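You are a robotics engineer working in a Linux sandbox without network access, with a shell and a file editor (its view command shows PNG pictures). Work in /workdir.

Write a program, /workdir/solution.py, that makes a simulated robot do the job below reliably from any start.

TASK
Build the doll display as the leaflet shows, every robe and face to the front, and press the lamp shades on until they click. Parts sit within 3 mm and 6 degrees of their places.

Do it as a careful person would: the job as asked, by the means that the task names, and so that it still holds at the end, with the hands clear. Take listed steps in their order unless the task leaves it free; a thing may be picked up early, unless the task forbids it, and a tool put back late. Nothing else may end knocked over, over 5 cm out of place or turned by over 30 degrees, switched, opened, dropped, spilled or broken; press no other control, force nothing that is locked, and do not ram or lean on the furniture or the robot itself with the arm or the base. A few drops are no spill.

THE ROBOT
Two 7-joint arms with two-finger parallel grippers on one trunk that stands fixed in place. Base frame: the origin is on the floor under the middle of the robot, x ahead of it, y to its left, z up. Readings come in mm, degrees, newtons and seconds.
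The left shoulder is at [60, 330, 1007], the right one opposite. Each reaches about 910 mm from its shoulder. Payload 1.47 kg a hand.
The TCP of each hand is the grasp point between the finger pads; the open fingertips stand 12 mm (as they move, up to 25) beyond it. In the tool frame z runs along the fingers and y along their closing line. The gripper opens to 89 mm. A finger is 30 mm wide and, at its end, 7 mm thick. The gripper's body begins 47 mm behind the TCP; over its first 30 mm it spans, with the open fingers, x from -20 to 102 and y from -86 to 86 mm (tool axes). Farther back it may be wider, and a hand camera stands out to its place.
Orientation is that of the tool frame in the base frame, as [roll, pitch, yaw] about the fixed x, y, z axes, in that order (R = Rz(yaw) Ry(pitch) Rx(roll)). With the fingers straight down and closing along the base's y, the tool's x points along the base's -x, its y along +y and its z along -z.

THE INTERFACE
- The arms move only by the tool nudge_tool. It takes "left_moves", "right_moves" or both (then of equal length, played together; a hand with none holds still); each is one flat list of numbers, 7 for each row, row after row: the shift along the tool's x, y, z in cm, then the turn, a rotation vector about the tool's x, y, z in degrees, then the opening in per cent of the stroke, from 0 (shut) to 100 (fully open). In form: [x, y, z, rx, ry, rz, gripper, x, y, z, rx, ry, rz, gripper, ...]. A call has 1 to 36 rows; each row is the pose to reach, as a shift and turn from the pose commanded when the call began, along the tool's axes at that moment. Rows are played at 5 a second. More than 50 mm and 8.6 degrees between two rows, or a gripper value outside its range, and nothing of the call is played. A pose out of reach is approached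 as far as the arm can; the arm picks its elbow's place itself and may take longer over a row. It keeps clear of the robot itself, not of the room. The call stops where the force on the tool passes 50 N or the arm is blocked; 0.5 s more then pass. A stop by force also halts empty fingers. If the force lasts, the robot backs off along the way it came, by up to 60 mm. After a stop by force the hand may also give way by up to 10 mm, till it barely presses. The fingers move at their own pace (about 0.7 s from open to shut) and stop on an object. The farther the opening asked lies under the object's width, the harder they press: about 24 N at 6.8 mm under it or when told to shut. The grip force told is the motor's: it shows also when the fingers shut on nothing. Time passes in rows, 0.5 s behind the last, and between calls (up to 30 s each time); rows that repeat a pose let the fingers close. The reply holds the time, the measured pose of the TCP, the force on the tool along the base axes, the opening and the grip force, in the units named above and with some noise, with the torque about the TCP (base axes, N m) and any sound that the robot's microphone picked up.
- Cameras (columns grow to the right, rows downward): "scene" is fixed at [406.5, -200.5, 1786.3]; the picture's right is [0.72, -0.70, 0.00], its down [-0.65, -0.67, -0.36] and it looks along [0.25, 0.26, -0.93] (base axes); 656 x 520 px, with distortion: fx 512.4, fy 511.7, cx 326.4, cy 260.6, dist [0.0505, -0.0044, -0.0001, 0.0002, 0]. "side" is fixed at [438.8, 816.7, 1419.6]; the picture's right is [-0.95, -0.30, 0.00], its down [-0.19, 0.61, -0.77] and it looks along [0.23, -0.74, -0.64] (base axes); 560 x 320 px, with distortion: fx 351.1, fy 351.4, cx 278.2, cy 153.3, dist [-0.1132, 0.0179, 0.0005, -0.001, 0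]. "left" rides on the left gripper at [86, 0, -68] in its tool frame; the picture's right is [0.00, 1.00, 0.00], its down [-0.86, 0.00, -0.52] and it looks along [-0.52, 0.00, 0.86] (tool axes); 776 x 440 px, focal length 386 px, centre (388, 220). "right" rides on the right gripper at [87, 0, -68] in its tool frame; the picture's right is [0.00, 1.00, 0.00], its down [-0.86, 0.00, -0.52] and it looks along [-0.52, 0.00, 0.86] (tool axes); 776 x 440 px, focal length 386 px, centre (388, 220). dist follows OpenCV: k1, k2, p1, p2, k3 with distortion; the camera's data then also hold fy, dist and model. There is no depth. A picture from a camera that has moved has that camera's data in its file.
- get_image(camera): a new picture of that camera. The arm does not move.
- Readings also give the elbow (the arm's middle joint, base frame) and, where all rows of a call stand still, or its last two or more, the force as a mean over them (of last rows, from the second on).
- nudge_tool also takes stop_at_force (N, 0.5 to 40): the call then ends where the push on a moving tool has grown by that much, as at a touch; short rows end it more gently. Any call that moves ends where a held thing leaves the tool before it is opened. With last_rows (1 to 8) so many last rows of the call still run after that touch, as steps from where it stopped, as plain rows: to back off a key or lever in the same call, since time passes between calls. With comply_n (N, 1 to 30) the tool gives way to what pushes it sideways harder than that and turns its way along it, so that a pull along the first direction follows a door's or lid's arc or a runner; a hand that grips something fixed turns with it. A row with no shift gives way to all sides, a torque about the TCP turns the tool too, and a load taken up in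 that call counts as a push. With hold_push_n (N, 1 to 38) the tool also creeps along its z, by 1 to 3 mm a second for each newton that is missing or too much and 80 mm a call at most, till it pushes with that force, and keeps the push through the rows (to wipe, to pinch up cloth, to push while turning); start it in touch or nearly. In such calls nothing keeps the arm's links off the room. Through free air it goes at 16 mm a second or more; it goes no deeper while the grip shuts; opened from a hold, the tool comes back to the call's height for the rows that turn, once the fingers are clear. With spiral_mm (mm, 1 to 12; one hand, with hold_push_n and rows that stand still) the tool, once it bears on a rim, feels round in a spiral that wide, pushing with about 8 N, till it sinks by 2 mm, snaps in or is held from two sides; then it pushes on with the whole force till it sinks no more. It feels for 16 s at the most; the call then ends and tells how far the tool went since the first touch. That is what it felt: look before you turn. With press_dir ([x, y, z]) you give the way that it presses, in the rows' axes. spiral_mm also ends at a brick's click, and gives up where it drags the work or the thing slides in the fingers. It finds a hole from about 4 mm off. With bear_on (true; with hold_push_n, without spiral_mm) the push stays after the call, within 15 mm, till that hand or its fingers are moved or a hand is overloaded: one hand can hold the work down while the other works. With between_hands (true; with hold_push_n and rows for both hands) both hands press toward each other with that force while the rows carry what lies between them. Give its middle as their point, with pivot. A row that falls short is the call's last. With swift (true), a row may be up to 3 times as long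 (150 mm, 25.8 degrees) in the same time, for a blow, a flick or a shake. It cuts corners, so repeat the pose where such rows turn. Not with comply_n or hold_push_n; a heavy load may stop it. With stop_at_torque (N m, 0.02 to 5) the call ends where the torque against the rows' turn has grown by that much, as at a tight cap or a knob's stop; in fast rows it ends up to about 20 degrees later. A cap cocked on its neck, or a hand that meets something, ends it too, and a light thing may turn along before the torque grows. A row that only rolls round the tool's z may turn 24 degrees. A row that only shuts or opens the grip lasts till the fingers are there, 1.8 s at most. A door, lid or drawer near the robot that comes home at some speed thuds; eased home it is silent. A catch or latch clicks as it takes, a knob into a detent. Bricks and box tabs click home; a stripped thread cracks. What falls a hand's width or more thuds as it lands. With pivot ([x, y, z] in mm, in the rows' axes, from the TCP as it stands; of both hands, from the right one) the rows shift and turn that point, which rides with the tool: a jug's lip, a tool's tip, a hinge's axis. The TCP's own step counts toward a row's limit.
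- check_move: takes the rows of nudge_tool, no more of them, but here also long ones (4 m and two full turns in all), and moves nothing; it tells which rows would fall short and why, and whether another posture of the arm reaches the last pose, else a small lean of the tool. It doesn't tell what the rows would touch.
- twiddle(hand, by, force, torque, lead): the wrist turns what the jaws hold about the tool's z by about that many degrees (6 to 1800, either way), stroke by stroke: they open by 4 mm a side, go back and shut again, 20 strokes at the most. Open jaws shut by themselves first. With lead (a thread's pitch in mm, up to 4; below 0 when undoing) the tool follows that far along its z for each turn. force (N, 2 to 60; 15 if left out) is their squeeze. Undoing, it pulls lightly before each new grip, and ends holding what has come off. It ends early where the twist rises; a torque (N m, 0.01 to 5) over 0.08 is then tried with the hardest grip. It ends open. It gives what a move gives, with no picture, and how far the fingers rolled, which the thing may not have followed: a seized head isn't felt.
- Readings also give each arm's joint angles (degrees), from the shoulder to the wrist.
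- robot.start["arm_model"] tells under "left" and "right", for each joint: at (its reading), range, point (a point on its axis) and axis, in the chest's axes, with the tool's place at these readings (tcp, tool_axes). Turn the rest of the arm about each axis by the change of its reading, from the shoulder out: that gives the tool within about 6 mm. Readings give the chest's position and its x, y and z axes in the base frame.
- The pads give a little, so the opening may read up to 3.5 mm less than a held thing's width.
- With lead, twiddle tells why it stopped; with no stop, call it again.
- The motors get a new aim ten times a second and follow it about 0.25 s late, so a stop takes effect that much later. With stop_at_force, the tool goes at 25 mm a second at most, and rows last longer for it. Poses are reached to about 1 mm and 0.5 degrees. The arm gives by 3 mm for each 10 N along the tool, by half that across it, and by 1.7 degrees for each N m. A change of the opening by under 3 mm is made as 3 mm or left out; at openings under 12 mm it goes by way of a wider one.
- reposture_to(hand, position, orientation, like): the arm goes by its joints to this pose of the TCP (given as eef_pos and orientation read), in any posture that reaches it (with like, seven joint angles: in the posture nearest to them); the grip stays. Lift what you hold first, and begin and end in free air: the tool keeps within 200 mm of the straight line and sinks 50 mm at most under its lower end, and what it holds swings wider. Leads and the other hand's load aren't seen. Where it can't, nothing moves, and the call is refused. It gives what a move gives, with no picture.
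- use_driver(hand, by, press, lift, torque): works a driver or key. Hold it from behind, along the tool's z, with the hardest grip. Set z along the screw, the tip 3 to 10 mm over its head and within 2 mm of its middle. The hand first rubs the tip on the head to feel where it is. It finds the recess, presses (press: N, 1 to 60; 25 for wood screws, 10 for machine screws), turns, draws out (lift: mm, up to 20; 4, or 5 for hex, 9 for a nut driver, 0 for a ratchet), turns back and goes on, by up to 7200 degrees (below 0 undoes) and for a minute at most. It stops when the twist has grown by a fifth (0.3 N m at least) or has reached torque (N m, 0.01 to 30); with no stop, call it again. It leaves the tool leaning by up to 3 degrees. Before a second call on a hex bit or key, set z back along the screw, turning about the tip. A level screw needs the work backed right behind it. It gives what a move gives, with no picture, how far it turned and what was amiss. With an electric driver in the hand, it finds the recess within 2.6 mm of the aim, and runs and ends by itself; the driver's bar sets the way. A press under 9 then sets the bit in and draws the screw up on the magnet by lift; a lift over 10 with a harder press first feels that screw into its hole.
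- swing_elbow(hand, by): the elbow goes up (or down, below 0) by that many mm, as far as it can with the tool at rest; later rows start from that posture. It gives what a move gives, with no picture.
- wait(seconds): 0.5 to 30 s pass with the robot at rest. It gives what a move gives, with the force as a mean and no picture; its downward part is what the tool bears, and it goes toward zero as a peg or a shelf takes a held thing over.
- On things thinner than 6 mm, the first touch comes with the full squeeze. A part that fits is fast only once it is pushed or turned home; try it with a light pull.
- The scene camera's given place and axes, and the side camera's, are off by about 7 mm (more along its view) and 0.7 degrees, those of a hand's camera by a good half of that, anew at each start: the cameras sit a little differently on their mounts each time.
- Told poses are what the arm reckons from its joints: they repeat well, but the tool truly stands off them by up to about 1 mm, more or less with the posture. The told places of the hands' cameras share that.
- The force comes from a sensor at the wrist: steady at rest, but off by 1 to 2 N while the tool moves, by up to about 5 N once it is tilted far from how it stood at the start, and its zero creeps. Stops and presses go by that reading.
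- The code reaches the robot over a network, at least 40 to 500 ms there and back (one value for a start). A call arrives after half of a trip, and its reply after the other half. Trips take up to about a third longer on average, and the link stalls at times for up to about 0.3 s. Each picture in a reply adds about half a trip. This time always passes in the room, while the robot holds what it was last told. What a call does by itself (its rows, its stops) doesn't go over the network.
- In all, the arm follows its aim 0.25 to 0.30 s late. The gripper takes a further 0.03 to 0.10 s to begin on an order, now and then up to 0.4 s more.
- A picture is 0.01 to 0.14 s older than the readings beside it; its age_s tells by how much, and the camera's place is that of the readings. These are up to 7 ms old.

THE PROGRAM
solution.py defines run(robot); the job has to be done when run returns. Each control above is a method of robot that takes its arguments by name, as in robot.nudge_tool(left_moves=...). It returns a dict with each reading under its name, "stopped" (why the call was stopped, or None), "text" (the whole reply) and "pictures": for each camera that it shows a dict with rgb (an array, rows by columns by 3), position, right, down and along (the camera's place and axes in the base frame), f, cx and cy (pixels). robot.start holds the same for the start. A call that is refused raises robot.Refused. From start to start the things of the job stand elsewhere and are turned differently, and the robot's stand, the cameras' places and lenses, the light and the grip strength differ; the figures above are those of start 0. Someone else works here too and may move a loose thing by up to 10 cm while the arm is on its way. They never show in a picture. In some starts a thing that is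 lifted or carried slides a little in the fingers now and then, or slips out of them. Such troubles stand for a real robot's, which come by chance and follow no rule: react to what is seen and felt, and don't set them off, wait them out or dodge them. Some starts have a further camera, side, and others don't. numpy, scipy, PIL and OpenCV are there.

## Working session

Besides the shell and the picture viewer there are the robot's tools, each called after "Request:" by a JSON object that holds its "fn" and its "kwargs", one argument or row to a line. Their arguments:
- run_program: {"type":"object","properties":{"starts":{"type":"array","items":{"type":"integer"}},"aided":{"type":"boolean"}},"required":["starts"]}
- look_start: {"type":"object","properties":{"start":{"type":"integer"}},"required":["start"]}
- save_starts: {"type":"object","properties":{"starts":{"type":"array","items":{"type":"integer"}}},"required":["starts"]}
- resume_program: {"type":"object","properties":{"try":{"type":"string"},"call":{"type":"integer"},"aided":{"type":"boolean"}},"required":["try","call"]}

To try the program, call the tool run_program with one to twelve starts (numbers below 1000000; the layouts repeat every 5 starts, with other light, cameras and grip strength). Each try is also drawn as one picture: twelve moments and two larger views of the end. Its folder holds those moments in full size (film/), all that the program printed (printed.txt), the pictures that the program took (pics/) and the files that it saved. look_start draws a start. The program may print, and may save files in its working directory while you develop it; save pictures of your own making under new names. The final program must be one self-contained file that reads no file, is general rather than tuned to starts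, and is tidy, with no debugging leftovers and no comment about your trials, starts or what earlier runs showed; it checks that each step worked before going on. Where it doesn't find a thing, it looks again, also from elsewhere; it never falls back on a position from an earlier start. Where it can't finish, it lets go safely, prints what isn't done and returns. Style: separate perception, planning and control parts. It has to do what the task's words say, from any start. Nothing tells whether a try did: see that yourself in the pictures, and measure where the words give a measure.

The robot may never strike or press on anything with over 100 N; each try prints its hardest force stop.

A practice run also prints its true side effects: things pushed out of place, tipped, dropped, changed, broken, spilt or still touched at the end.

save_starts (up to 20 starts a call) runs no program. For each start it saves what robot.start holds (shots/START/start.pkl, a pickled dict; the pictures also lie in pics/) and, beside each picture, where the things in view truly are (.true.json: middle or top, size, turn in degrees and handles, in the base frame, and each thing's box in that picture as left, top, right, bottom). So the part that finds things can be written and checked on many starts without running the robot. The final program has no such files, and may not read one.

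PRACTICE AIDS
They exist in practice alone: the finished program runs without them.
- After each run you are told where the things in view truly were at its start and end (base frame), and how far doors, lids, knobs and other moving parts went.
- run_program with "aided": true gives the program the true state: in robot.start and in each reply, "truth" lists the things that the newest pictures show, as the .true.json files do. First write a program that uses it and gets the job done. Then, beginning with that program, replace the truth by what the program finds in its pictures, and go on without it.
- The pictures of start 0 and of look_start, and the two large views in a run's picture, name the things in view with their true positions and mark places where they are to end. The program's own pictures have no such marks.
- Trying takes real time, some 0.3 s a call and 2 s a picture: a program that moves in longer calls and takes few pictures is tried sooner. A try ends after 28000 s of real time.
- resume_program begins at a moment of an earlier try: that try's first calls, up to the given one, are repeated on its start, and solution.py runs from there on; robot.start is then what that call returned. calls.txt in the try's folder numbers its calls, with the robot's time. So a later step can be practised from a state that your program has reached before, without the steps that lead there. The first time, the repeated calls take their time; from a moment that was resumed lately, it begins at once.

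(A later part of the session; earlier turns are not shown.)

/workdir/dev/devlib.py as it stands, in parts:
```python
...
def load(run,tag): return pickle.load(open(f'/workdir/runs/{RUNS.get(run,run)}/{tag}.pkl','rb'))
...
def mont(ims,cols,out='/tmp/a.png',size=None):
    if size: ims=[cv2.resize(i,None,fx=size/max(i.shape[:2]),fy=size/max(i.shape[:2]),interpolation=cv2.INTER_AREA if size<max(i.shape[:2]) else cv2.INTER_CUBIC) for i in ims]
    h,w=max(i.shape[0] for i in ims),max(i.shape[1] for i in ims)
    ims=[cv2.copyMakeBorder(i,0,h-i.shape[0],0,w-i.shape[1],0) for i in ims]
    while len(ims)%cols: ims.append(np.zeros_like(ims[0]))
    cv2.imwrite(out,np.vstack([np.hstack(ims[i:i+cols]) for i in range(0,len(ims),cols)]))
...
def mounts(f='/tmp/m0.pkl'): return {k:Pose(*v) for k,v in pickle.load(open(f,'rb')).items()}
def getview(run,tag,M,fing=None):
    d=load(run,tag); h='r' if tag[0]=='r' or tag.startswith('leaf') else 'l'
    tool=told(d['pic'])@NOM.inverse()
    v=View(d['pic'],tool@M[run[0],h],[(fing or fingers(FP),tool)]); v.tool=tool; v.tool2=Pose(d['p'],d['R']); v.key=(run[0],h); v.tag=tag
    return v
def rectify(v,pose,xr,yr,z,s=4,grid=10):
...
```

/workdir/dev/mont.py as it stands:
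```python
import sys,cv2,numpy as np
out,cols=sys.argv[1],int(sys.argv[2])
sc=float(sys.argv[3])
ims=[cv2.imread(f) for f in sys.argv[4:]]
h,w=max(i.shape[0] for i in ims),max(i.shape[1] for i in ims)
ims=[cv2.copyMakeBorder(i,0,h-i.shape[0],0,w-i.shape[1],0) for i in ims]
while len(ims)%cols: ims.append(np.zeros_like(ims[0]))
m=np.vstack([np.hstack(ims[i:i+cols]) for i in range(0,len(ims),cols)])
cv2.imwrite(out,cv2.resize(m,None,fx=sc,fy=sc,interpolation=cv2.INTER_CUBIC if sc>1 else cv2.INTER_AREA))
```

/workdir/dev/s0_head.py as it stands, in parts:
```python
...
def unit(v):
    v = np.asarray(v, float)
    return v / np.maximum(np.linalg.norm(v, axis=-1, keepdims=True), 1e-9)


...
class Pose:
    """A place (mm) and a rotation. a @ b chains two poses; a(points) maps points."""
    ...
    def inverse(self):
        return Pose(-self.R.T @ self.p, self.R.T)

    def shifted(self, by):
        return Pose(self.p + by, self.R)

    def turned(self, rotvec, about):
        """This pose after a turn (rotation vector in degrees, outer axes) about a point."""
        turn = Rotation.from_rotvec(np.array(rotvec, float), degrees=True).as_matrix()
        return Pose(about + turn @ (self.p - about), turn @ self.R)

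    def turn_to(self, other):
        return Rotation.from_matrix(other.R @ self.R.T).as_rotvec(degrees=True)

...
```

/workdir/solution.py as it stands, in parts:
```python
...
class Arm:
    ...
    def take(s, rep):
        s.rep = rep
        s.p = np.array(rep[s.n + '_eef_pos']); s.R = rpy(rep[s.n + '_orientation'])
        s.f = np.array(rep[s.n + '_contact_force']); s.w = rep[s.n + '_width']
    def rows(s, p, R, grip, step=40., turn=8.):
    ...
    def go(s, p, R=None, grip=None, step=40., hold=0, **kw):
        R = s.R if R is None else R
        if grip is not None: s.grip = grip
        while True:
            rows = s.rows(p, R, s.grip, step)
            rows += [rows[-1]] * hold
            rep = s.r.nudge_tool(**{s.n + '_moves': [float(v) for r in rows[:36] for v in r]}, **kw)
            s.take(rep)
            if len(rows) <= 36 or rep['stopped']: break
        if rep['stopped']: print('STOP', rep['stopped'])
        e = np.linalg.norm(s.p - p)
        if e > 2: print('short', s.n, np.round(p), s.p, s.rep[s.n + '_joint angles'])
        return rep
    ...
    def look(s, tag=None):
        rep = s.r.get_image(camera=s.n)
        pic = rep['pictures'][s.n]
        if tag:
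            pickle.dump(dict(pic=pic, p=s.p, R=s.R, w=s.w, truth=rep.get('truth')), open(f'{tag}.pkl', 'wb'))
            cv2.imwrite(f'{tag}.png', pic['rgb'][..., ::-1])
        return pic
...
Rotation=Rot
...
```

View /tmp/a.png

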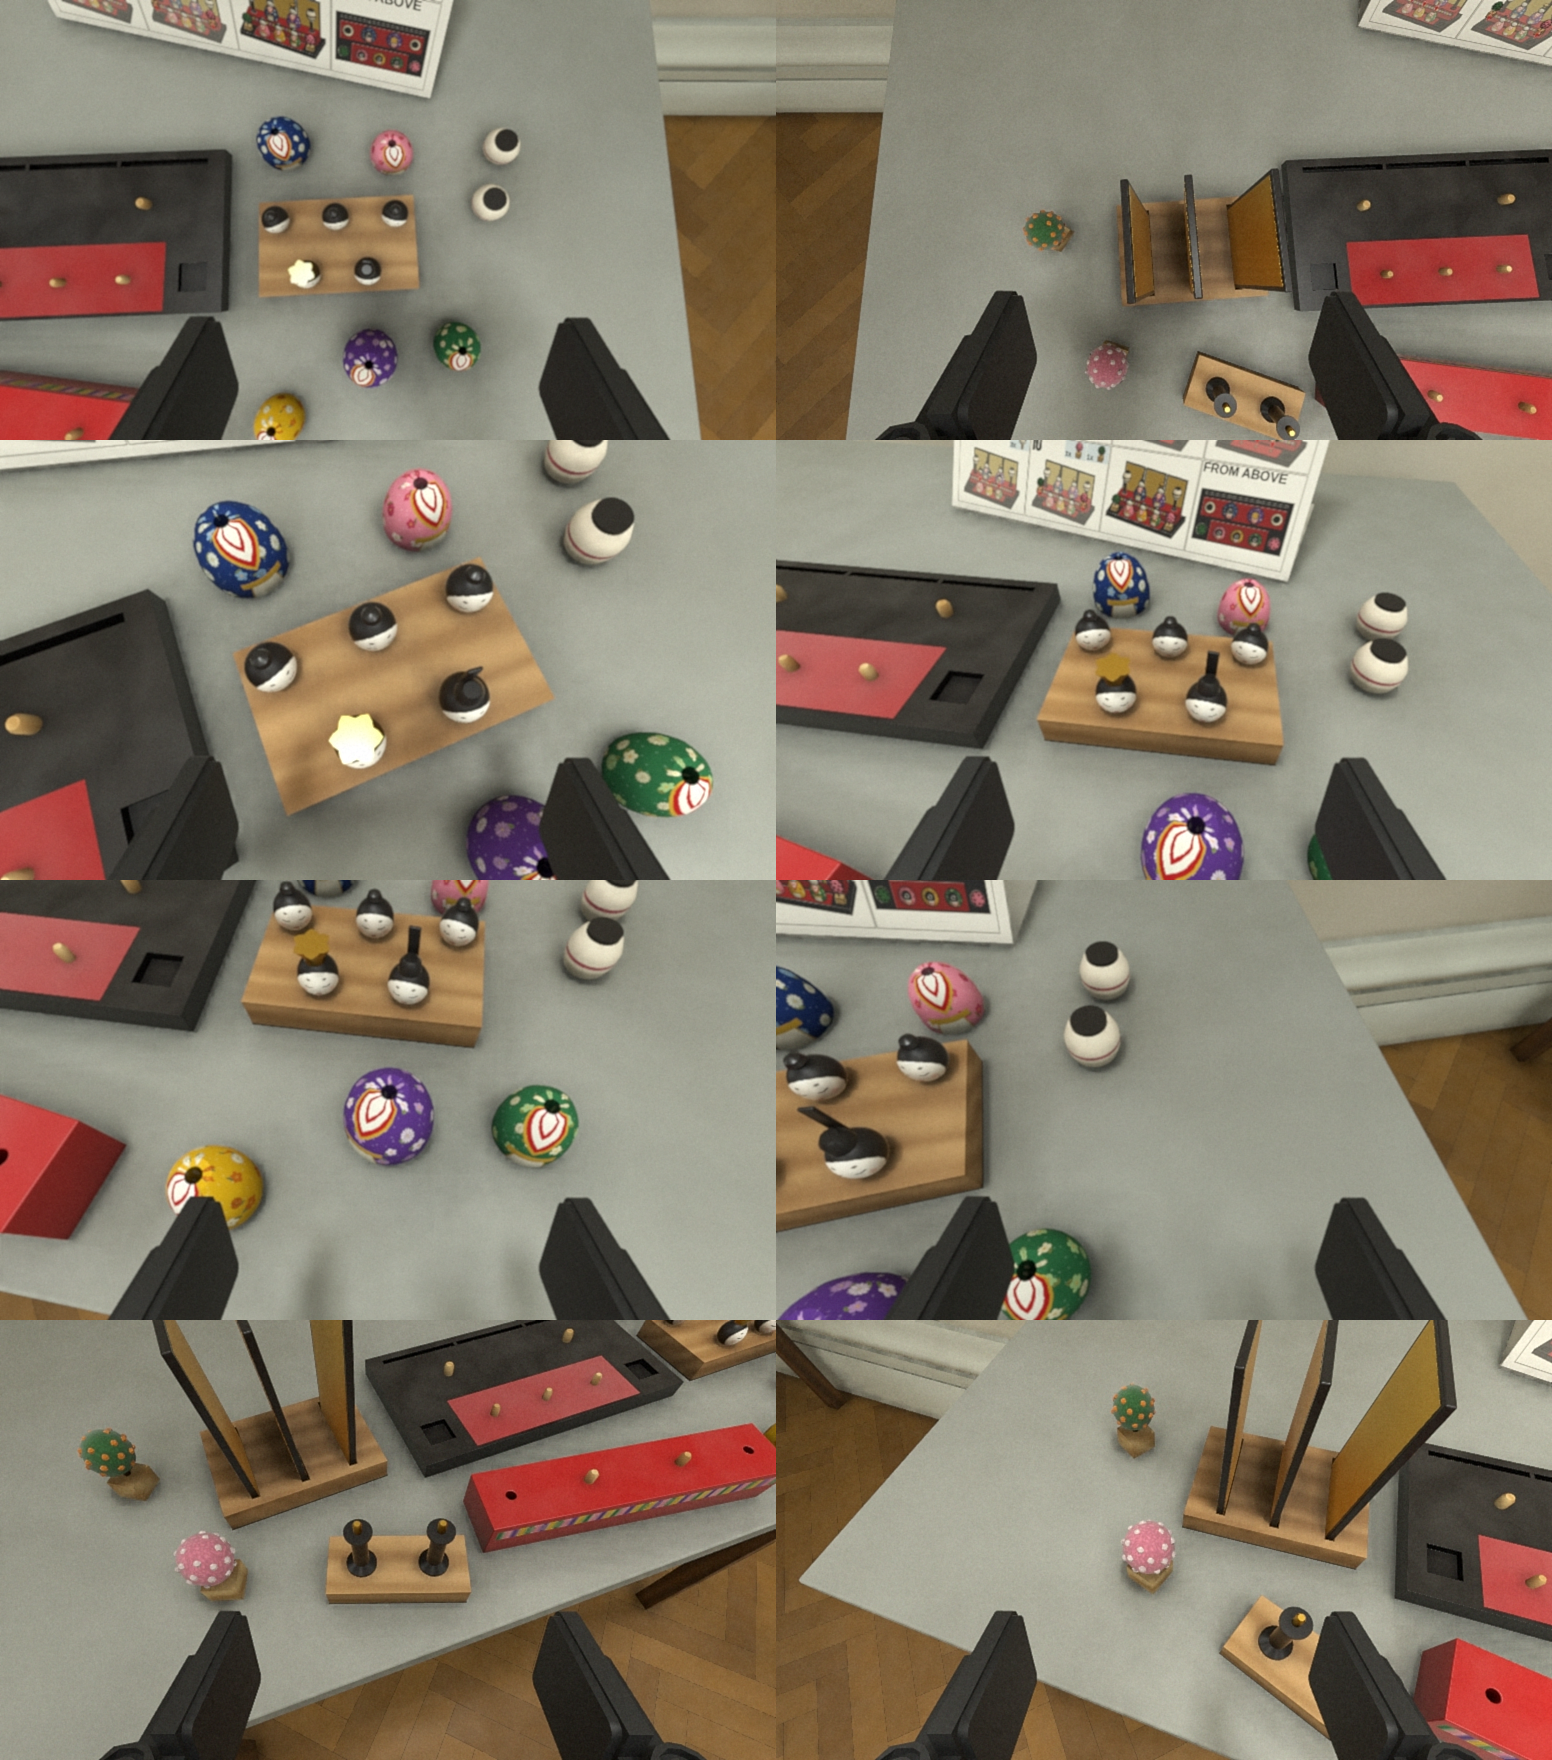

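```bash
cd /workdir; cat > dev/t5.py <<'E'
exec(open('/workdir/dev/devlib.py').read())
M=mounts('/workdir/dev/m_cam.pkl')
a=rectify(getview('0','rs0',M),Pose(),(600,850),(-500,-250),778,s=3,grid=10)
b=rectify(getview('0','ls0',M),Pose(),(550,800),(300,550),790,s=3,grid=10)
mont([a,b],2)
E
python3 dev/t5.py
```

```text
(no output)
```

View /tmp/a.png

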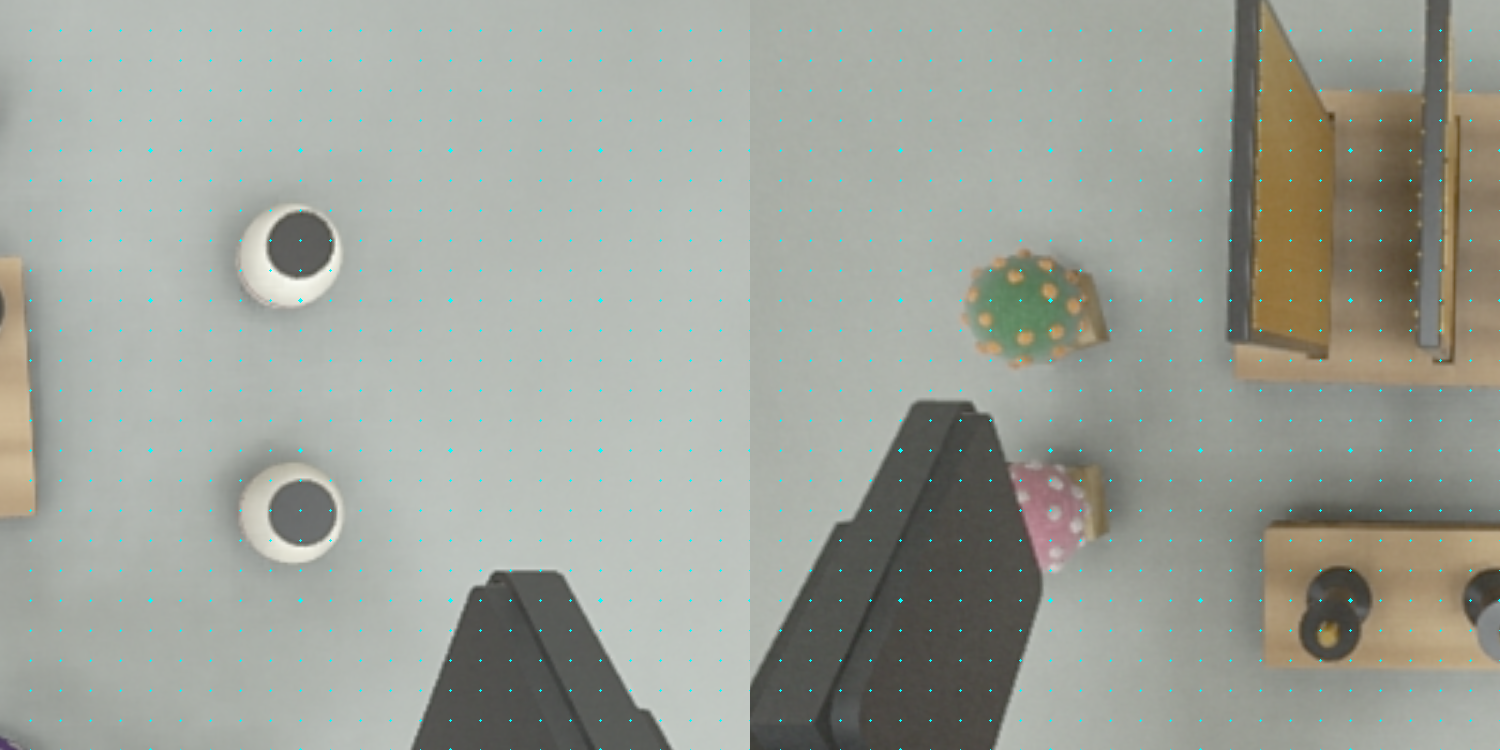

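```bash
cd /workdir; cat > dev/kin.py <<'E'
class Chain:
    """Kinematics of one arm, from the model that the robot tells."""
    EASE = np.array([0.15, 0.15, 1.0, 0.0, 0.7, 0.1, 0.25])
    SEED = np.radians([0, 20, 0, 110, 0, 30, 0])

    def __init__(self, start, hand):
        model = start['arm_model'][hand]
        chest, axes = np.array(start['chest position']), np.array(start['chest axes']).T
        self.at = np.radians(model['at'])
        self.points = np.array(model['point']) @ axes.T + chest
        self.axes = unit(np.array(model['axis']) @ axes.T)
        self.tool = Pose(axes @ np.array(model['tcp']) + chest,
                         Rotation.from_matrix(axes @ np.array(model['tool_axes']).T).as_matrix())
        self.low, self.high = np.radians(model['range']).T
        self.low[3] = np.radians(28)
        self.cross = [np.cross(np.eye(3), axis) for axis in self.axes]

    def forward(self, q):
        """The tool's pose, and each joint's point and axis, at joint angles q (radians)."""
        R, t, points, axes = np.eye(3), np.zeros(3), [], []
        for point, axis, cross, angle in zip(self.points, self.axes, self.cross, q - self.at):
            points.append(R @ point + t)
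            axes.append(R @ axis)
            turn = np.eye(3) + np.sin(angle) * cross + (1 - np.cos(angle)) * cross @ cross
            R, t = R @ turn, R @ (point - turn @ point) + t
        return Pose(t, R) @ self.tool, np.array(points), np.array(axes)

    def strain(self, q):
        """Residuals that grow with an awkward posture, and their slopes."""
        margin = np.radians([25, 20, 25, 14, 25, 20, 25])
        over = np.maximum(q - self.high + margin, 0) + np.minimum(q - self.low - margin, 0)
        return np.r_[self.EASE * q, 6 * over], np.r_[np.diag(self.EASE), np.diag(6. * (over != 0))]

    def stretch(self, goal):
        """The least distance from the shoulder to the wrist that a tool pose allows."""
        x, y, z = goal.inverse()(self.points[0])
        return np.hypot(np.hypot(x, y) - 76, z + 247)

    def solve(self, goal, seed=SEED):
        """The least awkward posture near seed for a tool pose, or None."""
        if self.stretch(goal) > 644:
            return None
        q = np.array(seed, float)
        for _ in range(50):
            tool, points, axes = self.forward(q)
            miss = np.r_[goal.p - tool.p, 5 * tool.turn_to(goal)]
            slopes = np.r_[np.cross(axes, tool.p - points).T, np.degrees(5) * axes.T]
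            strain, bend = self.strain(q)
            damping = (1 + 2 * np.linalg.norm(miss)) * np.eye(7)
            step = np.linalg.solve(slopes.T @ slopes + bend.T @ bend + damping, slopes.T @ miss - bend.T @ strain)
            size = np.abs(step).max()
            q = np.clip(q + step * min(1, 0.25 / size), self.low, self.high)
            if size < 2e-3:
                break
        return q if np.linalg.norm(miss) < 1 else None
E
cat > dev/x_arm.py <<'E'
import pickle
def leaning(azimuth, tilt):
    return Rotation.from_euler('ZY', [azimuth, -tilt], degrees=True).as_matrix() @ np.diag([1., -1, -1])
NOM=Pose([86.5,0,-67.3],Rotation.from_euler('xyz',[-31.15,0,90],degrees=True).as_matrix())
class Arm:
    def __init__(s, robot, hand):
        s.robot,s.hand=robot,hand; s.chain=Chain(robot.start,hand); s.note(robot.start); s.opening=88.8
    def note(s,r):
        h=s.hand; s.reply=r
        s.tool=Pose(r[h+'_eef_pos'],Rotation.from_euler('xyz',r[h+'_orientation'],degrees=True).as_matrix())
        s.q=np.radians(r[h+'_joint angles']); s.width=r[h+'_width']; s.force=np.array(r[h+'_contact_force']); s.grip=r[h+'_finger_force']
        return r
    def move(s,goal=None,opening=None,pace=25,rest=0,**kw):
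        goal=s.tool if goal is None else goal
        if opening is not None: s.opening=opening
        d=s.tool.R.T@(goal.p-s.tool.p); rv=s.tool.R.T@s.tool.turn_to(goal)
        n=int(max(1,np.ceil(np.linalg.norm(d)/pace),np.ceil(np.linalg.norm(rv)/6)))
        rows=[[*(d*k/n/10),*(rv*k/n),min(100,s.opening/0.888)] for k in list(range(1,n+1))+[n]*rest]
        r=s.note(s.robot.nudge_tool(**{s.hand+'_moves':[float(v) for r in rows for v in r]},**kw))
        if r['stopped']: print('  stop',r['stopped'])
        return r
    def by(s,d,**kw): return s.move(s.tool.shifted(d),**kw)
    def post(s,goal):
        q=s.chain.solve(goal)
        if q is None: print('unreach',s.hand,goal.p); return False
        try: s.note(s.robot.reposture_to(hand=s.hand,position=goal.p.tolist(),orientation=Rotation.from_matrix(goal.R).as_euler('xyz',degrees=True).tolist(),like=np.degrees(q).tolist()))
        except s.robot.Refused as e: print('refused',e); return False
        return True
    def look(s,tag,other=None):
        r=s.robot.get_image(camera=s.hand); pic=r['pictures'][s.hand]
        o=None if other is None else dict(p=other.tool.p,R=other.tool.R,w=other.width,q=other.q)
        pickle.dump(dict(pic=pic,p=s.tool.p,R=s.tool.R,w=s.width,other=o,truth=r.get('truth')),open(tag+'.pkl','wb'))
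        cv2.imwrite(tag+'.png',pic['rgb'][...,::-1])
    def aim(s,target,dist,az,tilt):
        R=leaning(az,tilt); cam=Pose((0,0,0),R)@NOM
        return Pose(np.array(target)-cam.R[:,2]*dist-cam.p,R)
def tipz(w): return 12.3+12.7*(1-(w/88.8)**2)
E
cat > dev/e4.py <<'E'
def run(robot):
    np.set_printoptions(precision=1,suppress=True)
    T=robot.start['truth']
    def where(n,k=0): return np.array([t for t in T if n in t['name']][k]['centre'])
    R_,L_=Arm(robot,'right'),Arm(robot,'left')
    park={L_:Pose([450,400,1080],leaning(0,20)),R_:Pose([450,-400,1080],leaning(0,20))}
    for A in park: A.post(park[A])
    def visit(A,B,tag,xy,z,width,az,tilt,cx,cz,squeeze=0,zs=930):
        sg=1 if A is L_ else -1
        R=leaning(az,tilt); off=R@[cx,0,tipz(width)-cz]
        g=Pose(np.r_[xy,z]-off,R)
        A.move(opening=min(88.8,width+14))
        if not A.post(g.shifted([0,0,110])): return
        A.move(g.shifted([0,0,50])); A.look(tag+'_pre')
        A.move(g,stop_at_force=5); print(tag,'at',A.tool.p-g.p); A.look(tag+'_at')
        A.move(opening=squeeze); print(' closed',A.width,A.grip,A.force); g=A.tool
        A.by([0,0,110]); A.look(tag+'_held'); print(' lifted',A.width,A.grip,A.force)
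        show=np.array([560,sg*20,zs+130]); R2=leaning(-sg*10,tilt)
        A.post(Pose(show-R2@[cx,0,tipz(width)-cz],R2))
        for i,(t,d) in enumerate(((115,150),(150,160))):
            if B.post(B.aim(show,d+20,sg*70,t)): B.look(f'{tag}_side{i}',A)
        B.post(park[B])
        A.post(g.shifted([0,0,110])); A.move(g.shifted([0,0,30])); A.move(g.shifted([0,0,-3]),stop_at_force=3,pace=3)
        print(' down',A.tool.p-g.p,A.force)
        A.move(opening=min(88.8,width+14)); A.by([0,0,110]); A.post(park[A])
    visit(R_,L_,'big',where('purple')[:2],758,51,0,40,-2,14)
    visit(R_,L_,'small',where('green')[:2],757,44,0,40,-3,12)
    visit(R_,L_,'shade',[679,-351],759,36,0,40,-3,12)
    visit(R_,L_,'bare',where('bare',0)[:2],776,25,0,45,-9,7)
    visit(R_,L_,'hat',where('hat')[:2],776,25,0,45,-9,7)
    visit(R_,L_,'crown',where('crown')[:2],776,25,0,45,-9,7)
    visit(L_,R_,'stem',where('stem')[:2],790,11,0,45,10,6)
    visit(L_,R_,'tree',[628,457],790,36,0,45,0,14)
E
cat dev/s0_head.py dev/kin.py dev/x_arm.py dev/e4.py > solution.py
cat > dev/t6.py <<'E'
import pickle,time
for f in ('s0_head','kin','x_arm'): exec(open(f'/workdir/dev/{f}.py').read())
np.set_printoptions(precision=1,suppress=True)
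st=pickle.load(open('/workdir/shots/0/start.pkl','rb'))
class Rb: start=st
R_,L_=Arm(Rb,'right'),Arm(Rb,'left')
print(R_.chain.points)
for B,sg in ((L_,-1),(R_,1)):
  for t in (100,115,130,150):
    for az in (50,70,90):
        g=B.aim([560,sg*20,1060],170,sg*az,t); q=B.chain.solve(g); print(B.hand,t,az,g.p,B.chain.stretch(g).round(),None if q is None else np.degrees(q), None if q is None else B.chain.forward(q)[1][[3,5,6],2])
E
python3 dev/t6.py
```

```text
[[  60.4 -330.2 1007.1]
 [  60.4 -330.2 1007.1]
 [  34.3 -480.6 1257.2]
 [  76.5 -455.9 1276.5]
 [ 357.9 -253.5 1332.6]
 [ 357.9 -253.5 1332.6]
 [ 415.8 -204.1 1235.7]]
left 100 50 [ 510.3   39.2 1047.8] 279.0 [ -12.3   -7.2   34.5  149.4  151.3   69.4 -159.3] [1303.2 1075.  1021.8]
left 100 70 [ 533.6   52.6 1047.8] 327.0 [   5.9    5.9    2.7  136.7  118.9   81.3 -147.5] [1293.1 1068.1 1021.8]
left 100 90 [ 560.    57.3 1047.8] 425.0 [  -7.1   22.5   11.   115.    96.2   92.2 -137.4] [1258.  1060.1 1021.8]
left 115 50 [ 514.1   34.7 1028.3] 292.0 [-31.8  71.7  59.7 135.8 -51.7 -76.7 -41.9] [1073.9  872.6  964.9]
left 115 70 [ 535.6   47.2 1028.3] 344.0 [  25.1   20.7  -16.8  135.3  129.5  105.7 -154.8] [1263.4  986.2  964.9]
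left 115 90 [ 560.    51.5 1028.3] 434.0 [ -11.9   34.6   17.9  113.2  100.7  100.9 -146.3] [1220.1  981.2  964.9]
left 130 50 [ 520.9   26.6 1010.8] 337.0 [-27.   92.7  61.1 118.5 -72.9 -76.7 -42.5] [967.9 809.3 914.5]
left 130 70 [ 539.2   37.2 1010.8] 383.0 [  35.4   38.4  -23.   129.2  145.7  129.1 -153.7] [1206.8  904.4  914.5]
left 130 90 [ 560.    40.8 1010.8] 457.0 [  -6.7   46.8   16.   108.1  106.7  113.7 -152.2] [1170.9  903.7  914.5]
left 150 50 [534.1  10.9 993. ] 432.0 [ -9.2 107.   67.4  82.4 -90.8 -87.2 -27.2] [902.1 745.5 863.3]
left 150 70 [546.2  17.9 993. ] 460.0 [ -7.4 105.8  66.4  68.8 -99.2 -87.3   3.1] [907.  741.3 863.3]
left 150 90 [560.   20.3 993. ] 505.0 [   6.2   62.1   10.9   96.6  121.   132.9 -153.1] [1098.6  813.2  863.2]
right 100 50 [ 510.3  -39.2 1047.8] 279.0 [ -12.5   -7.3   34.7  149.4  151.4   69.3 -159.3] [1303.3 1075.1 1021.9]
right 100 70 [ 533.6  -52.6 1047.8] 327.0 [   6.     5.9    2.7  136.7  118.9   81.2 -147.5] [1293.2 1068.1 1021.8]
right 100 90 [ 560.   -57.3 1047.8] 425.0 [  -7.1   22.5   11.   115.1   96.2   92.2 -137.4] [1258.1 1060.1 1021.8]
right 115 50 [ 514.1  -34.7 1028.3] 292.0 [-31.8  71.7  59.7 135.8 -51.7 -76.7 -42. ] [1073.8  872.8  965. ]
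right 115 70 [ 535.6  -47.2 1028.3] 344.0 [  25.1   20.7  -16.9  135.4  129.5  105.6 -154.8] [1263.5  986.3  965. ]
right 115 90 [ 560.   -51.5 1028.3] 433.0 [ -11.9   34.5   17.9  113.2  100.7  100.9 -146.3] [1220.2  981.3  965. ]
right 130 50 [ 520.9  -26.6 1010.8] 337.0 [-27.   92.7  61.1 118.6 -72.9 -76.7 -42.6] [967.8 809.4 914.6]
right 130 70 [ 539.2  -37.2 1010.8] 383.0 [  35.4   38.4  -23.   129.3  145.7  129.1 -153.7] [1206.9  904.5  914.6]
right 130 90 [ 560.   -40.8 1010.8] 457.0 [  -6.6   46.7   15.9  108.1  106.8  113.7 -152.2] [1171.2  903.7  914.6]
right 150 50 [534.1 -10.9 993. ] 432.0 [ -9.2 107.   67.4  82.5 -90.8 -87.2 -27.3] [902.1 745.6 863.3]
right 150 70 [546.2 -17.9 993. ] 460.0 [ -7.5 105.8  66.4  68.9 -99.2 -87.3   3. ] [907.  741.4 863.3]
right 150 90 [560.  -20.3 993. ] 505.0 [   6.3   62.1   10.9   96.7  121.   132.9 -153.1] [1098.8  813.2  863.3]
```

```bash
cd /workdir; python3 - <<'E'
s=open('dev/e4.py').read()
s=s.replace("show=np.array([560,sg*20,zs+130]); R2=leaning(-sg*10,tilt)","show=np.array([500,sg*90,1120]); R2=leaning(-sg*75,tilt)")
s=s.replace("((115,150),(150,160))","((121,170),(145,170))").replace("sg*70,t","sg*88,t")
open('dev/e4.py','w').write(s)
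E
cat dev/s0_head.py dev/kin.py dev/x_arm.py dev/e4.py > solution.py
cat > dev/t6.py <<'E'
import pickle,time
for f in ('s0_head','kin','x_arm'): exec(open(f'/workdir/dev/{f}.py').read())
np.set_printoptions(precision=1,suppress=True)
st=pickle.load(open('/workdir/shots/0/start.pkl','rb'))
class Rb: start=st
R_,L_=Arm(Rb,'right'),Arm(Rb,'left')
for B,sg in ((L_,-1),(R_,1)):
  for t in (121,145):
        g=B.aim([500,sg*90,1120],190,sg*88,t); q=B.chain.solve(g); print(B.hand,t,g.p,B.chain.stretch(g).round(),None if q is None else np.degrees(q), None if q is None else B.chain.forward(q)[1][[3,5,6]].ravel())
E
python3 dev/t6.py
```

```text
left 121 [ 496.9   -2.3 1081. ] 375.0 [   0.9   21.6   12.7  127.4  115.8  105.4 -149.6] [ 215.4  315.7 1260.7  450.   241.5 1010.1  492.4  126.  1003.8]
left 145 [ 497.8  -25.7 1048.7] 433.0 [  25.1   43.8   -3.4  116.9  136.   135.5 -153.1] [ 279.3  230.7 1182.5  456.5  170.   885.4  494.7   60.1  925.9]
right 121 [ 496.9    2.3 1081. ] 375.0 [   1.    21.6   12.7  127.4  115.9  105.4 -149.6] [ 215.6 -315.9 1260.8  450.  -241.5 1010.1  492.5 -126.  1003.9]
right 145 [ 497.8   25.7 1048.7] 433.0 [  25.1   43.7   -3.4  116.9  136.   135.4 -153.1] [ 279.5 -230.8 1182.6  456.5 -170.   885.4  494.8  -60.2  926. ]
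```

Request:
{"fn": "run_program", "kwargs": {
  "starts": [0],
  "aided": true
}}

```text
start 0: the program ran to its end; ended at 239 s after 154 calls; force stops 0; side effects: none; picture: runs/007_start0/film.png
truly, at the start (base frame, mm): black dais middle [715.0, 64.0, 755.0], turned -92.0 degrees; red step middle [560.0, 69.0, 765.0], turned -80.0 degrees; gold screen leaf middle [724.0, 365.0, 823.0], turned -2.0 degrees; gold screen leaf middle [723.0, 320.0, 823.0], turned -2.0 degrees; gold screen leaf middle [722.0, 267.0, 823.0], turned -2.0 degrees; blue doll body middle [823.0, -136.0, 763.0], turned -93.0 degrees; tall-hatted doll head middle [694.0, -215.0, 779.0], turned -94.0 degrees; purple doll body middle [571.0, -243.0, 763.0], turned -109.0 degrees; crowned doll head middle [690.0, -159.0, 773.0], turned -76.0 degrees; pink doll body middle [827.0, -226.0, 760.0], turned -59.0 degrees; bare doll head middle [747.0, -240.0, 771.0], turned -103.0 degrees; yellow doll body middle [557.0, -154.0, 760.0], turned -117.0 degrees; bare doll head middle [741.0, -128.0, 771.0], turned -67.0 degrees; green doll body middle [551.0, -315.0, 760.0], turned -94.0 degrees; bare doll head middle [744.0, -184.0, 771.0], turned -85.0 degrees; black lamp stem middle [594.0, 355.0, 785.0], turned -90.0 degrees
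truly, at the end (base frame, mm): black dais middle [715.0, 64.0, 755.0], turned -92.0 degrees; red step middle [560.0, 69.0, 765.0], turned -80.0 degrees; gold screen leaf middle [724.0, 365.0, 823.0], turned -2.0 degrees; gold screen leaf middle [723.0, 320.0, 823.0], turned -2.0 degrees; gold screen leaf middle [722.0, 267.0, 823.0], turned -2.0 degrees; blue doll body middle [823.0, -136.0, 763.0], turned -93.0 degrees; tall-hatted doll head middle [693.0, -214.0, 779.0], turned -95.0 degrees; purple doll body middle [571.0, -243.0, 763.0], turned -109.0 degrees; crowned doll head middle [690.0, -159.0, 773.0], turned -75.0 degrees; pink doll body middle [827.0, -226.0, 760.0], turned -59.0 degrees; bare doll head middle [747.0, -240.0, 771.0], turned -104.0 degrees; yellow doll body middle [557.0, -154.0, 760.0], turned -117.0 degrees; bare doll head middle [741.0, -128.0, 771.0], turned -67.0 degrees; green doll body middle [551.0, -315.0, 760.0], turned -94.0 degrees; bare doll head middle [744.0, -184.0, 771.0], turned -85.0 degrees; black lamp stem middle [593.0, 354.0, 785.0], turned -91.0 degrees
nded pose now lies on the row's line, as far along as the tool got
 down [ 0.2 -0.4 -0.1] [-0.4  0.1  0.4]
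shade at [-0.2 -0.1  0. ]
 closed 34.4 23.5 [-0.2  0.2  0.1]
 lifted 34.4 24.1 [-0.2  0.3  0. ]
refused it found no way there; nothing moved
refused it found no way there; nothing moved
  stop stopped in row 12 (right hand): the force on the tool changed by as much as was asked; the commanded pose now lies on the row's line, as far along as the tool got
 down [0.7 0.6 0.2] [0.3 0.4 0. ]
bare at [ 0.7  0.1 -0.4]
 closed 24.4 23.9 [-0.2  0.4 -0.1]
 lifted 24.4 23.3 [ 0.   0.8 -0.1]
refused it found no way there; nothing moved
refused it found no way there; nothing moved
  stop stopped in row 12 (right hand): the force on the tool changed by as much as was asked; the commanded pose now lies on the row's line, as far along as the tool got
 down [ 0.4 -0.6 -0.4] [0.3 0.4 0.4]
hat at [0.3 0.2 0.1]
 closed 24.8 23.6 [0.1 0.6 0.2]
 lifted 24.8 24.3 [-0.4  0.1 -0.5]
refused it found no way there; nothing moved
refused it found no way there; nothing moved
  stop stopped in row 11 (right hand): the force on the tool changed by as much as was asked; the commanded pose now lies on the row's line, as far along as the tool got
 down [-0.3 -0.1  0. ] [-0.2  0.3  0.4]
crown at [-0.3 -0.1 -0.1]
 closed 24.4 24.0 [-0.4  0.3 -0.3]
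 lifted 24.4 23.4 [ 0.2  0.  -0.5]
refused it found no way there; nothing moved
refused it found no way there; nothing moved
  stop stopped in row 11 (right hand): the force on the tool changed by as much as was asked; the commanded pose now lies on the row's line, as far along as the tool got
 down [ 0.1 -0.2 -0.4] [0.  0.7 0. ]
stem at [ 0.5 -0.8  0.1]
 closed 12.0 24.0 [-1.6 -0.1 -0.9]
 lifted 12.0 23.5 [-1.6 -0.4 -1.6]
refused it found no way there; nothing moved
refused it found no way there; nothing moved
refused it found no way there; nothing moved
  stop stopped in row 12 (left hand): the force on the tool changed by as much as was asked; the commanded pose now lies on the row's line, as far along as the tool got
 down [-0.3 -0.3 -0.1] [-1.6 -0.2 -0.4]
tree at [-0.1 -1.1 -0. ]
 closed 37.2 23.8 [-1.4 -0.8 -0.9]
 lifted 37.2 24.0 [-1.2 -0.4 -1.7]
refused it found no way there; nothing moved
refused it found no way there; nothing moved
  stop stopped in row 11 (left hand): the force on the tool changed by as much as was asked; the commanded pose now lies on the row's line, as far along as the tool got
 down [0.5 0.5 0.2] [-1.  -1.  -0.9]
```

```bash
cd /workdir; r=runs/007_start0; head -20 $r/printed.txt | cut -c1-150; python3 dev/mont.py /tmp/a.png 2 0.9 $r/{big,small,shade,bare,hat,crown,stem,tree}_held.png
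```

```text
big at [0.  0.  0.6]
 closed 49.6 24.0 [-1.9 -0.6  5.9]
 lifted 49.6 24.0 [ 0.2 -0.1  0.2]
refused it found no way there; nothing moved
refused it found no way there; nothing moved
  stop stopped in row 12 (right hand): the force on the tool changed by as much as was asked; the commanded pose now lies on the row's line, as far al
 down [0.1 0.  0.2] [-0.6  0.   0.5]
small at [-0.7 -0.3 -0.2]
 closed 43.6 23.7 [-0.3  0.7  2.9]
 lifted 43.2 24.0 [-0.2  0.3 -0.3]
refused it found no way there; nothing moved
refused it found no way there; nothing moved
refused it found no way there; nothing moved
  stop stopped in row 11 (right hand): the force on the tool changed by as much as was asked; the commanded pose now lies on the row's line, as far al
 down [ 0.2 -0.4 -0.1] [-0.4  0.1  0.4]
shade at [-0.2 -0.1  0. ]
 closed 34.4 23.5 [-0.2  0.2  0.1]
 lifted 34.4 24.1 [-0.2  0.3  0. ]
refused it found no way there; nothing moved
refused it found no way there; nothing moved
```

View /tmp/a.png

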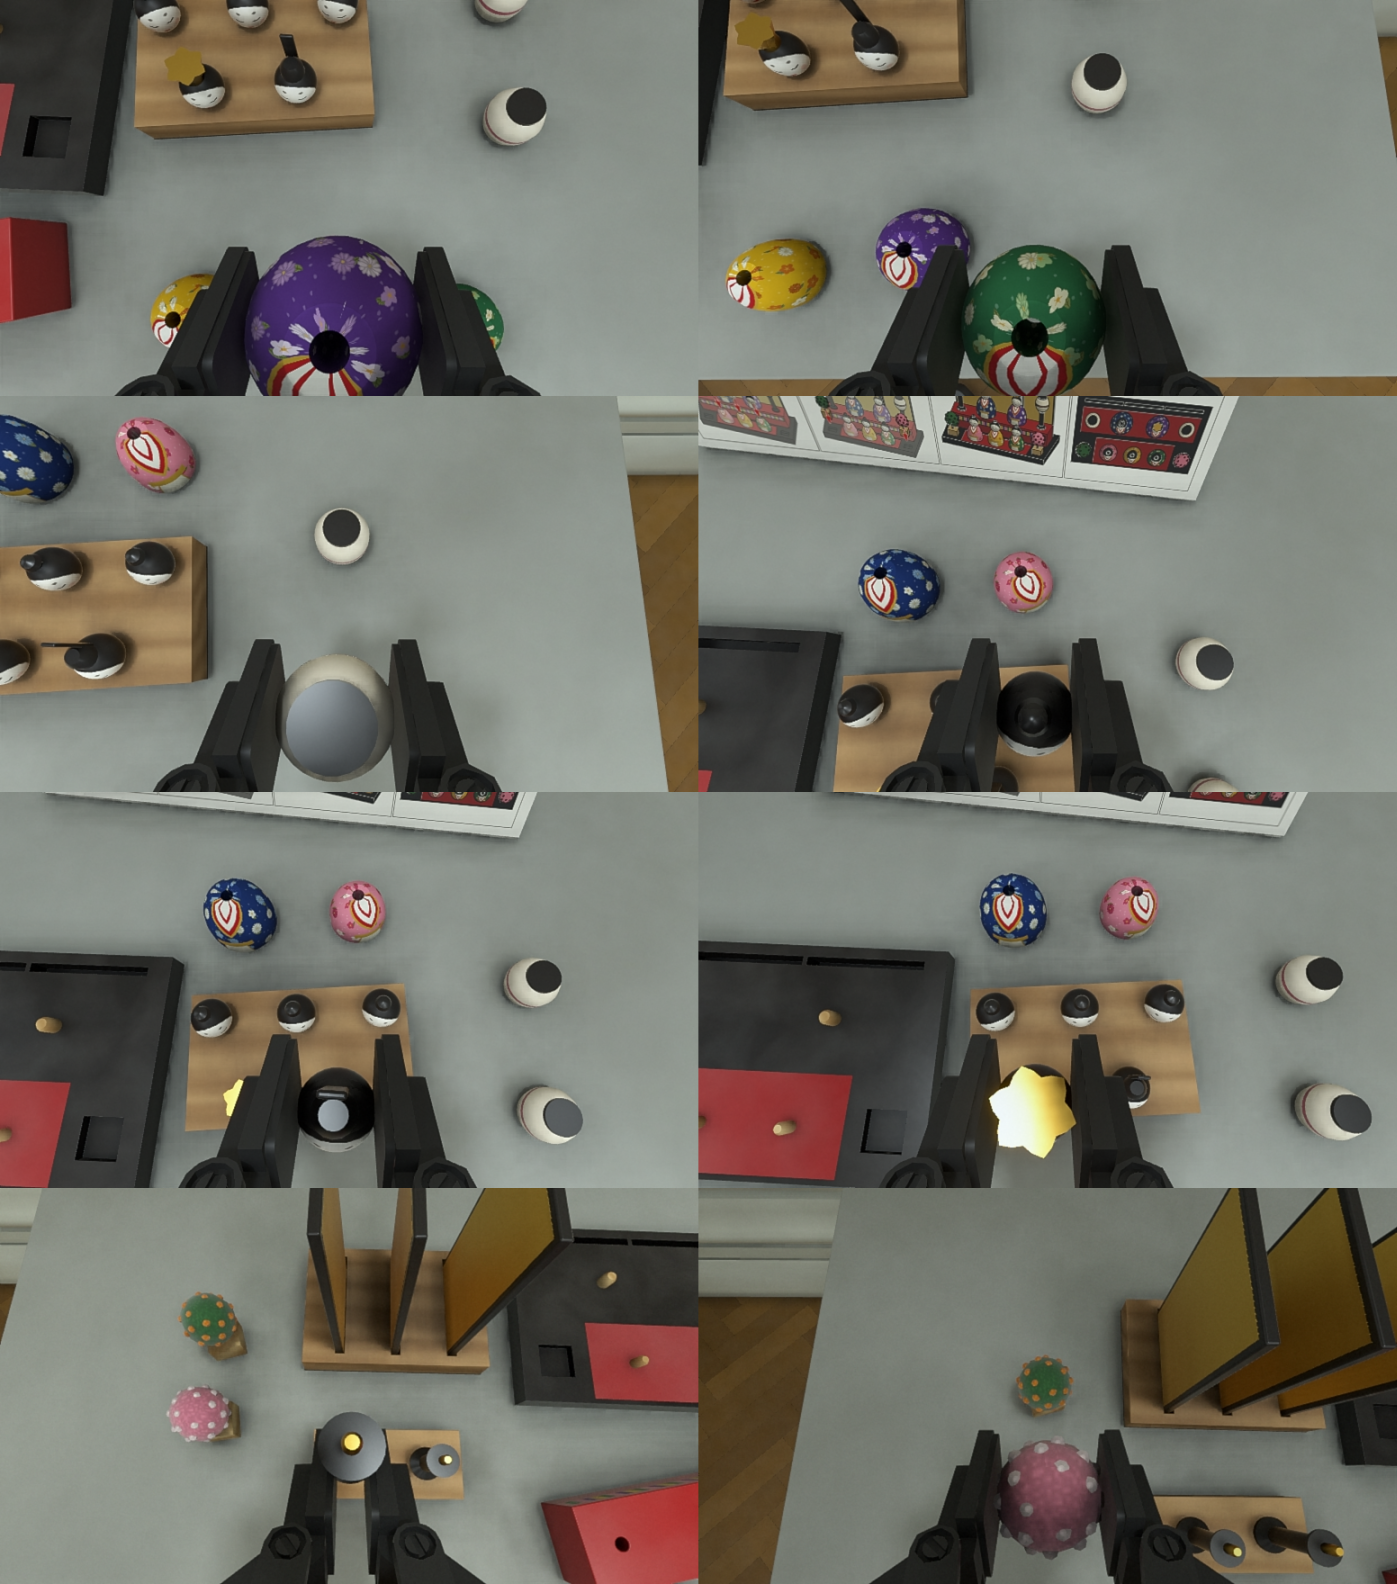

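```bash
cd /workdir; r=runs/007_start0; sed -n 1,42p $r/calls.txt | cut -c1-220
```

```text
1 3.6 s reposture_to
2 7.1 s reposture_to
3 8.2 s nudge_tool
4 10.8 s reposture_to
5 12.1 s nudge_tool
6 12.3 s get_image
7 15.2 s nudge_tool
8 15.5 s get_image
9 17.5 s nudge_tool
10 19.2 s nudge_tool
11 19.4 s get_image
12 22.1 s reposture_to
13 23.5 s reposture_to
14 26.0 s reposture_to
15 27.6 s nudge_tool
16 31.0 s nudge_tool
17 32.1 s nudge_tool
18 34.1 s nudge_tool
19 36.5 s reposture_to
20 37.6 s nudge_tool
21 40.0 s reposture_to
22 41.4 s nudge_tool
23 41.6 s get_image
24 44.5 s nudge_tool
25 44.7 s get_image
26 46.5 s nudge_tool
27 48.5 s nudge_tool
28 48.7 s get_image
29 50.5 s reposture_to
30 51.5 s reposture_to
31 53.1 s nudge_tool
32 56.2 s nudge_tool
33 57.4 s nudge_tool
34 59.1 s nudge_tool
35 61.6 s reposture_to
36 62.8 s nudge_tool
37 65.0 s reposture_to
38 66.4 s nudge_tool
39 66.6 s get_image
40 69.5 s nudge_tool
41 69.7 s get_image
42 71.0 s nudge_tool
```

View /workdir/runs/007_start0/film.png

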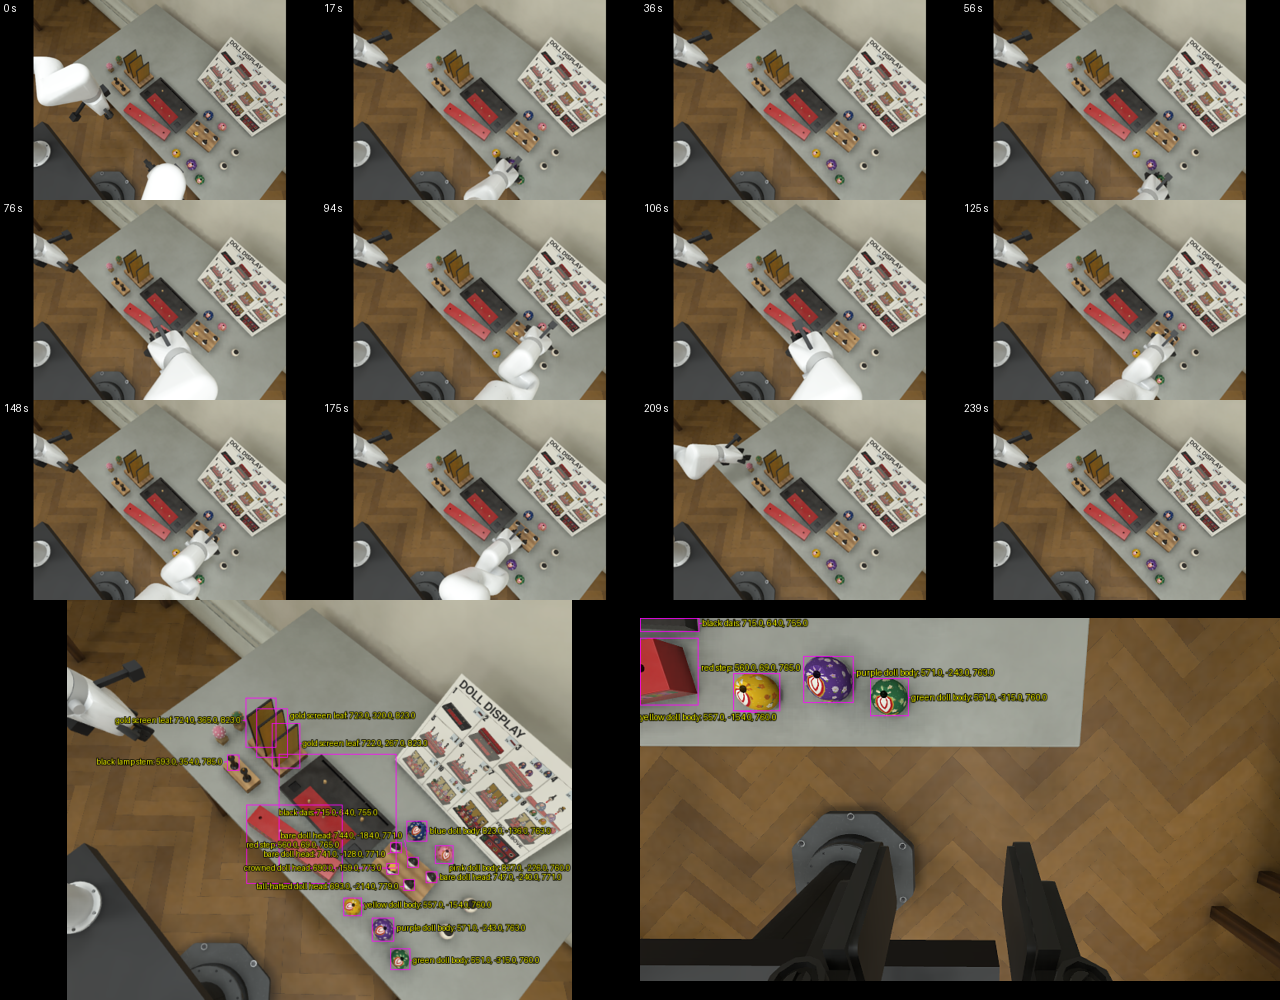

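```bash
cd /workdir; python3 - <<'E'
s=open('dev/x_arm.py').read()
s=s.replace("def post(s,goal):","def post(s,goal,depth=0):")
s=s.replace("except s.robot.Refused as e: print('refused',e); return False","""except s.robot.Refused as e:
            print('refused',depth,s.hand,s.tool.p,goal.p)
            if depth==2: return False
            mid=s.tool.turned(s.tool.turn_to(goal)/2,s.tool.p).shifted((goal.p-s.tool.p)/2)
            return s.post(mid,depth+1) and s.post(goal,depth+1)""")
s=s.replace("print('  stop',r['stopped'])","print('  stop',r['stopped'][:60])")
open('dev/x_arm.py','w').write(s)
s=open('dev/e4.py').read()
s=s.replace("; A.look(tag+'_pre')","").replace("; A.look(tag+'_at')","").replace("A.look(tag+'_held'); ","")
s=s.replace("show=np.array([500,sg*90,1120])","show=np.array([500,sg*130,1120])")
s=s.replace("((121,170),(145,170))","((118,190),(140,190))")
s=s.replace("        B.post(park[B])\n","        A.look(tag+'_own',B); B.post(park[B])\n")
s=s.replace("    visit(R_,L_,'hat'","    #visit(R_,L_,'hat'").replace("#visit","visit")
s+='''
    for A in (R_,):
        B=L_; show=np.array([500,-60,1120])
        A.post(Pose(show,leaning(0,30)))
        B.post(B.aim(show+[-30,0,50],330,-88,105))
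        for w in (88.8,60,30,0):
            A.move(opening=w); B.look(f'hand_s{int(w)}',A); A.look(f'hand_o{int(w)}',B)
        A.move(opening=88.8)
        A.post(Pose(show,leaning(60,30))); B.look('hand_t0',A)
        A.post(Pose(show,leaning(88,0))); B.look('hand_t1',A)
        A.post(Pose(show,leaning(-80,0))); B.look('hand_t2',A)
'''
open('dev/e4.py','w').write(s)
E
cat dev/s0_head.py dev/kin.py dev/x_arm.py dev/e4.py > solution.py
```

```text
(no output)
```

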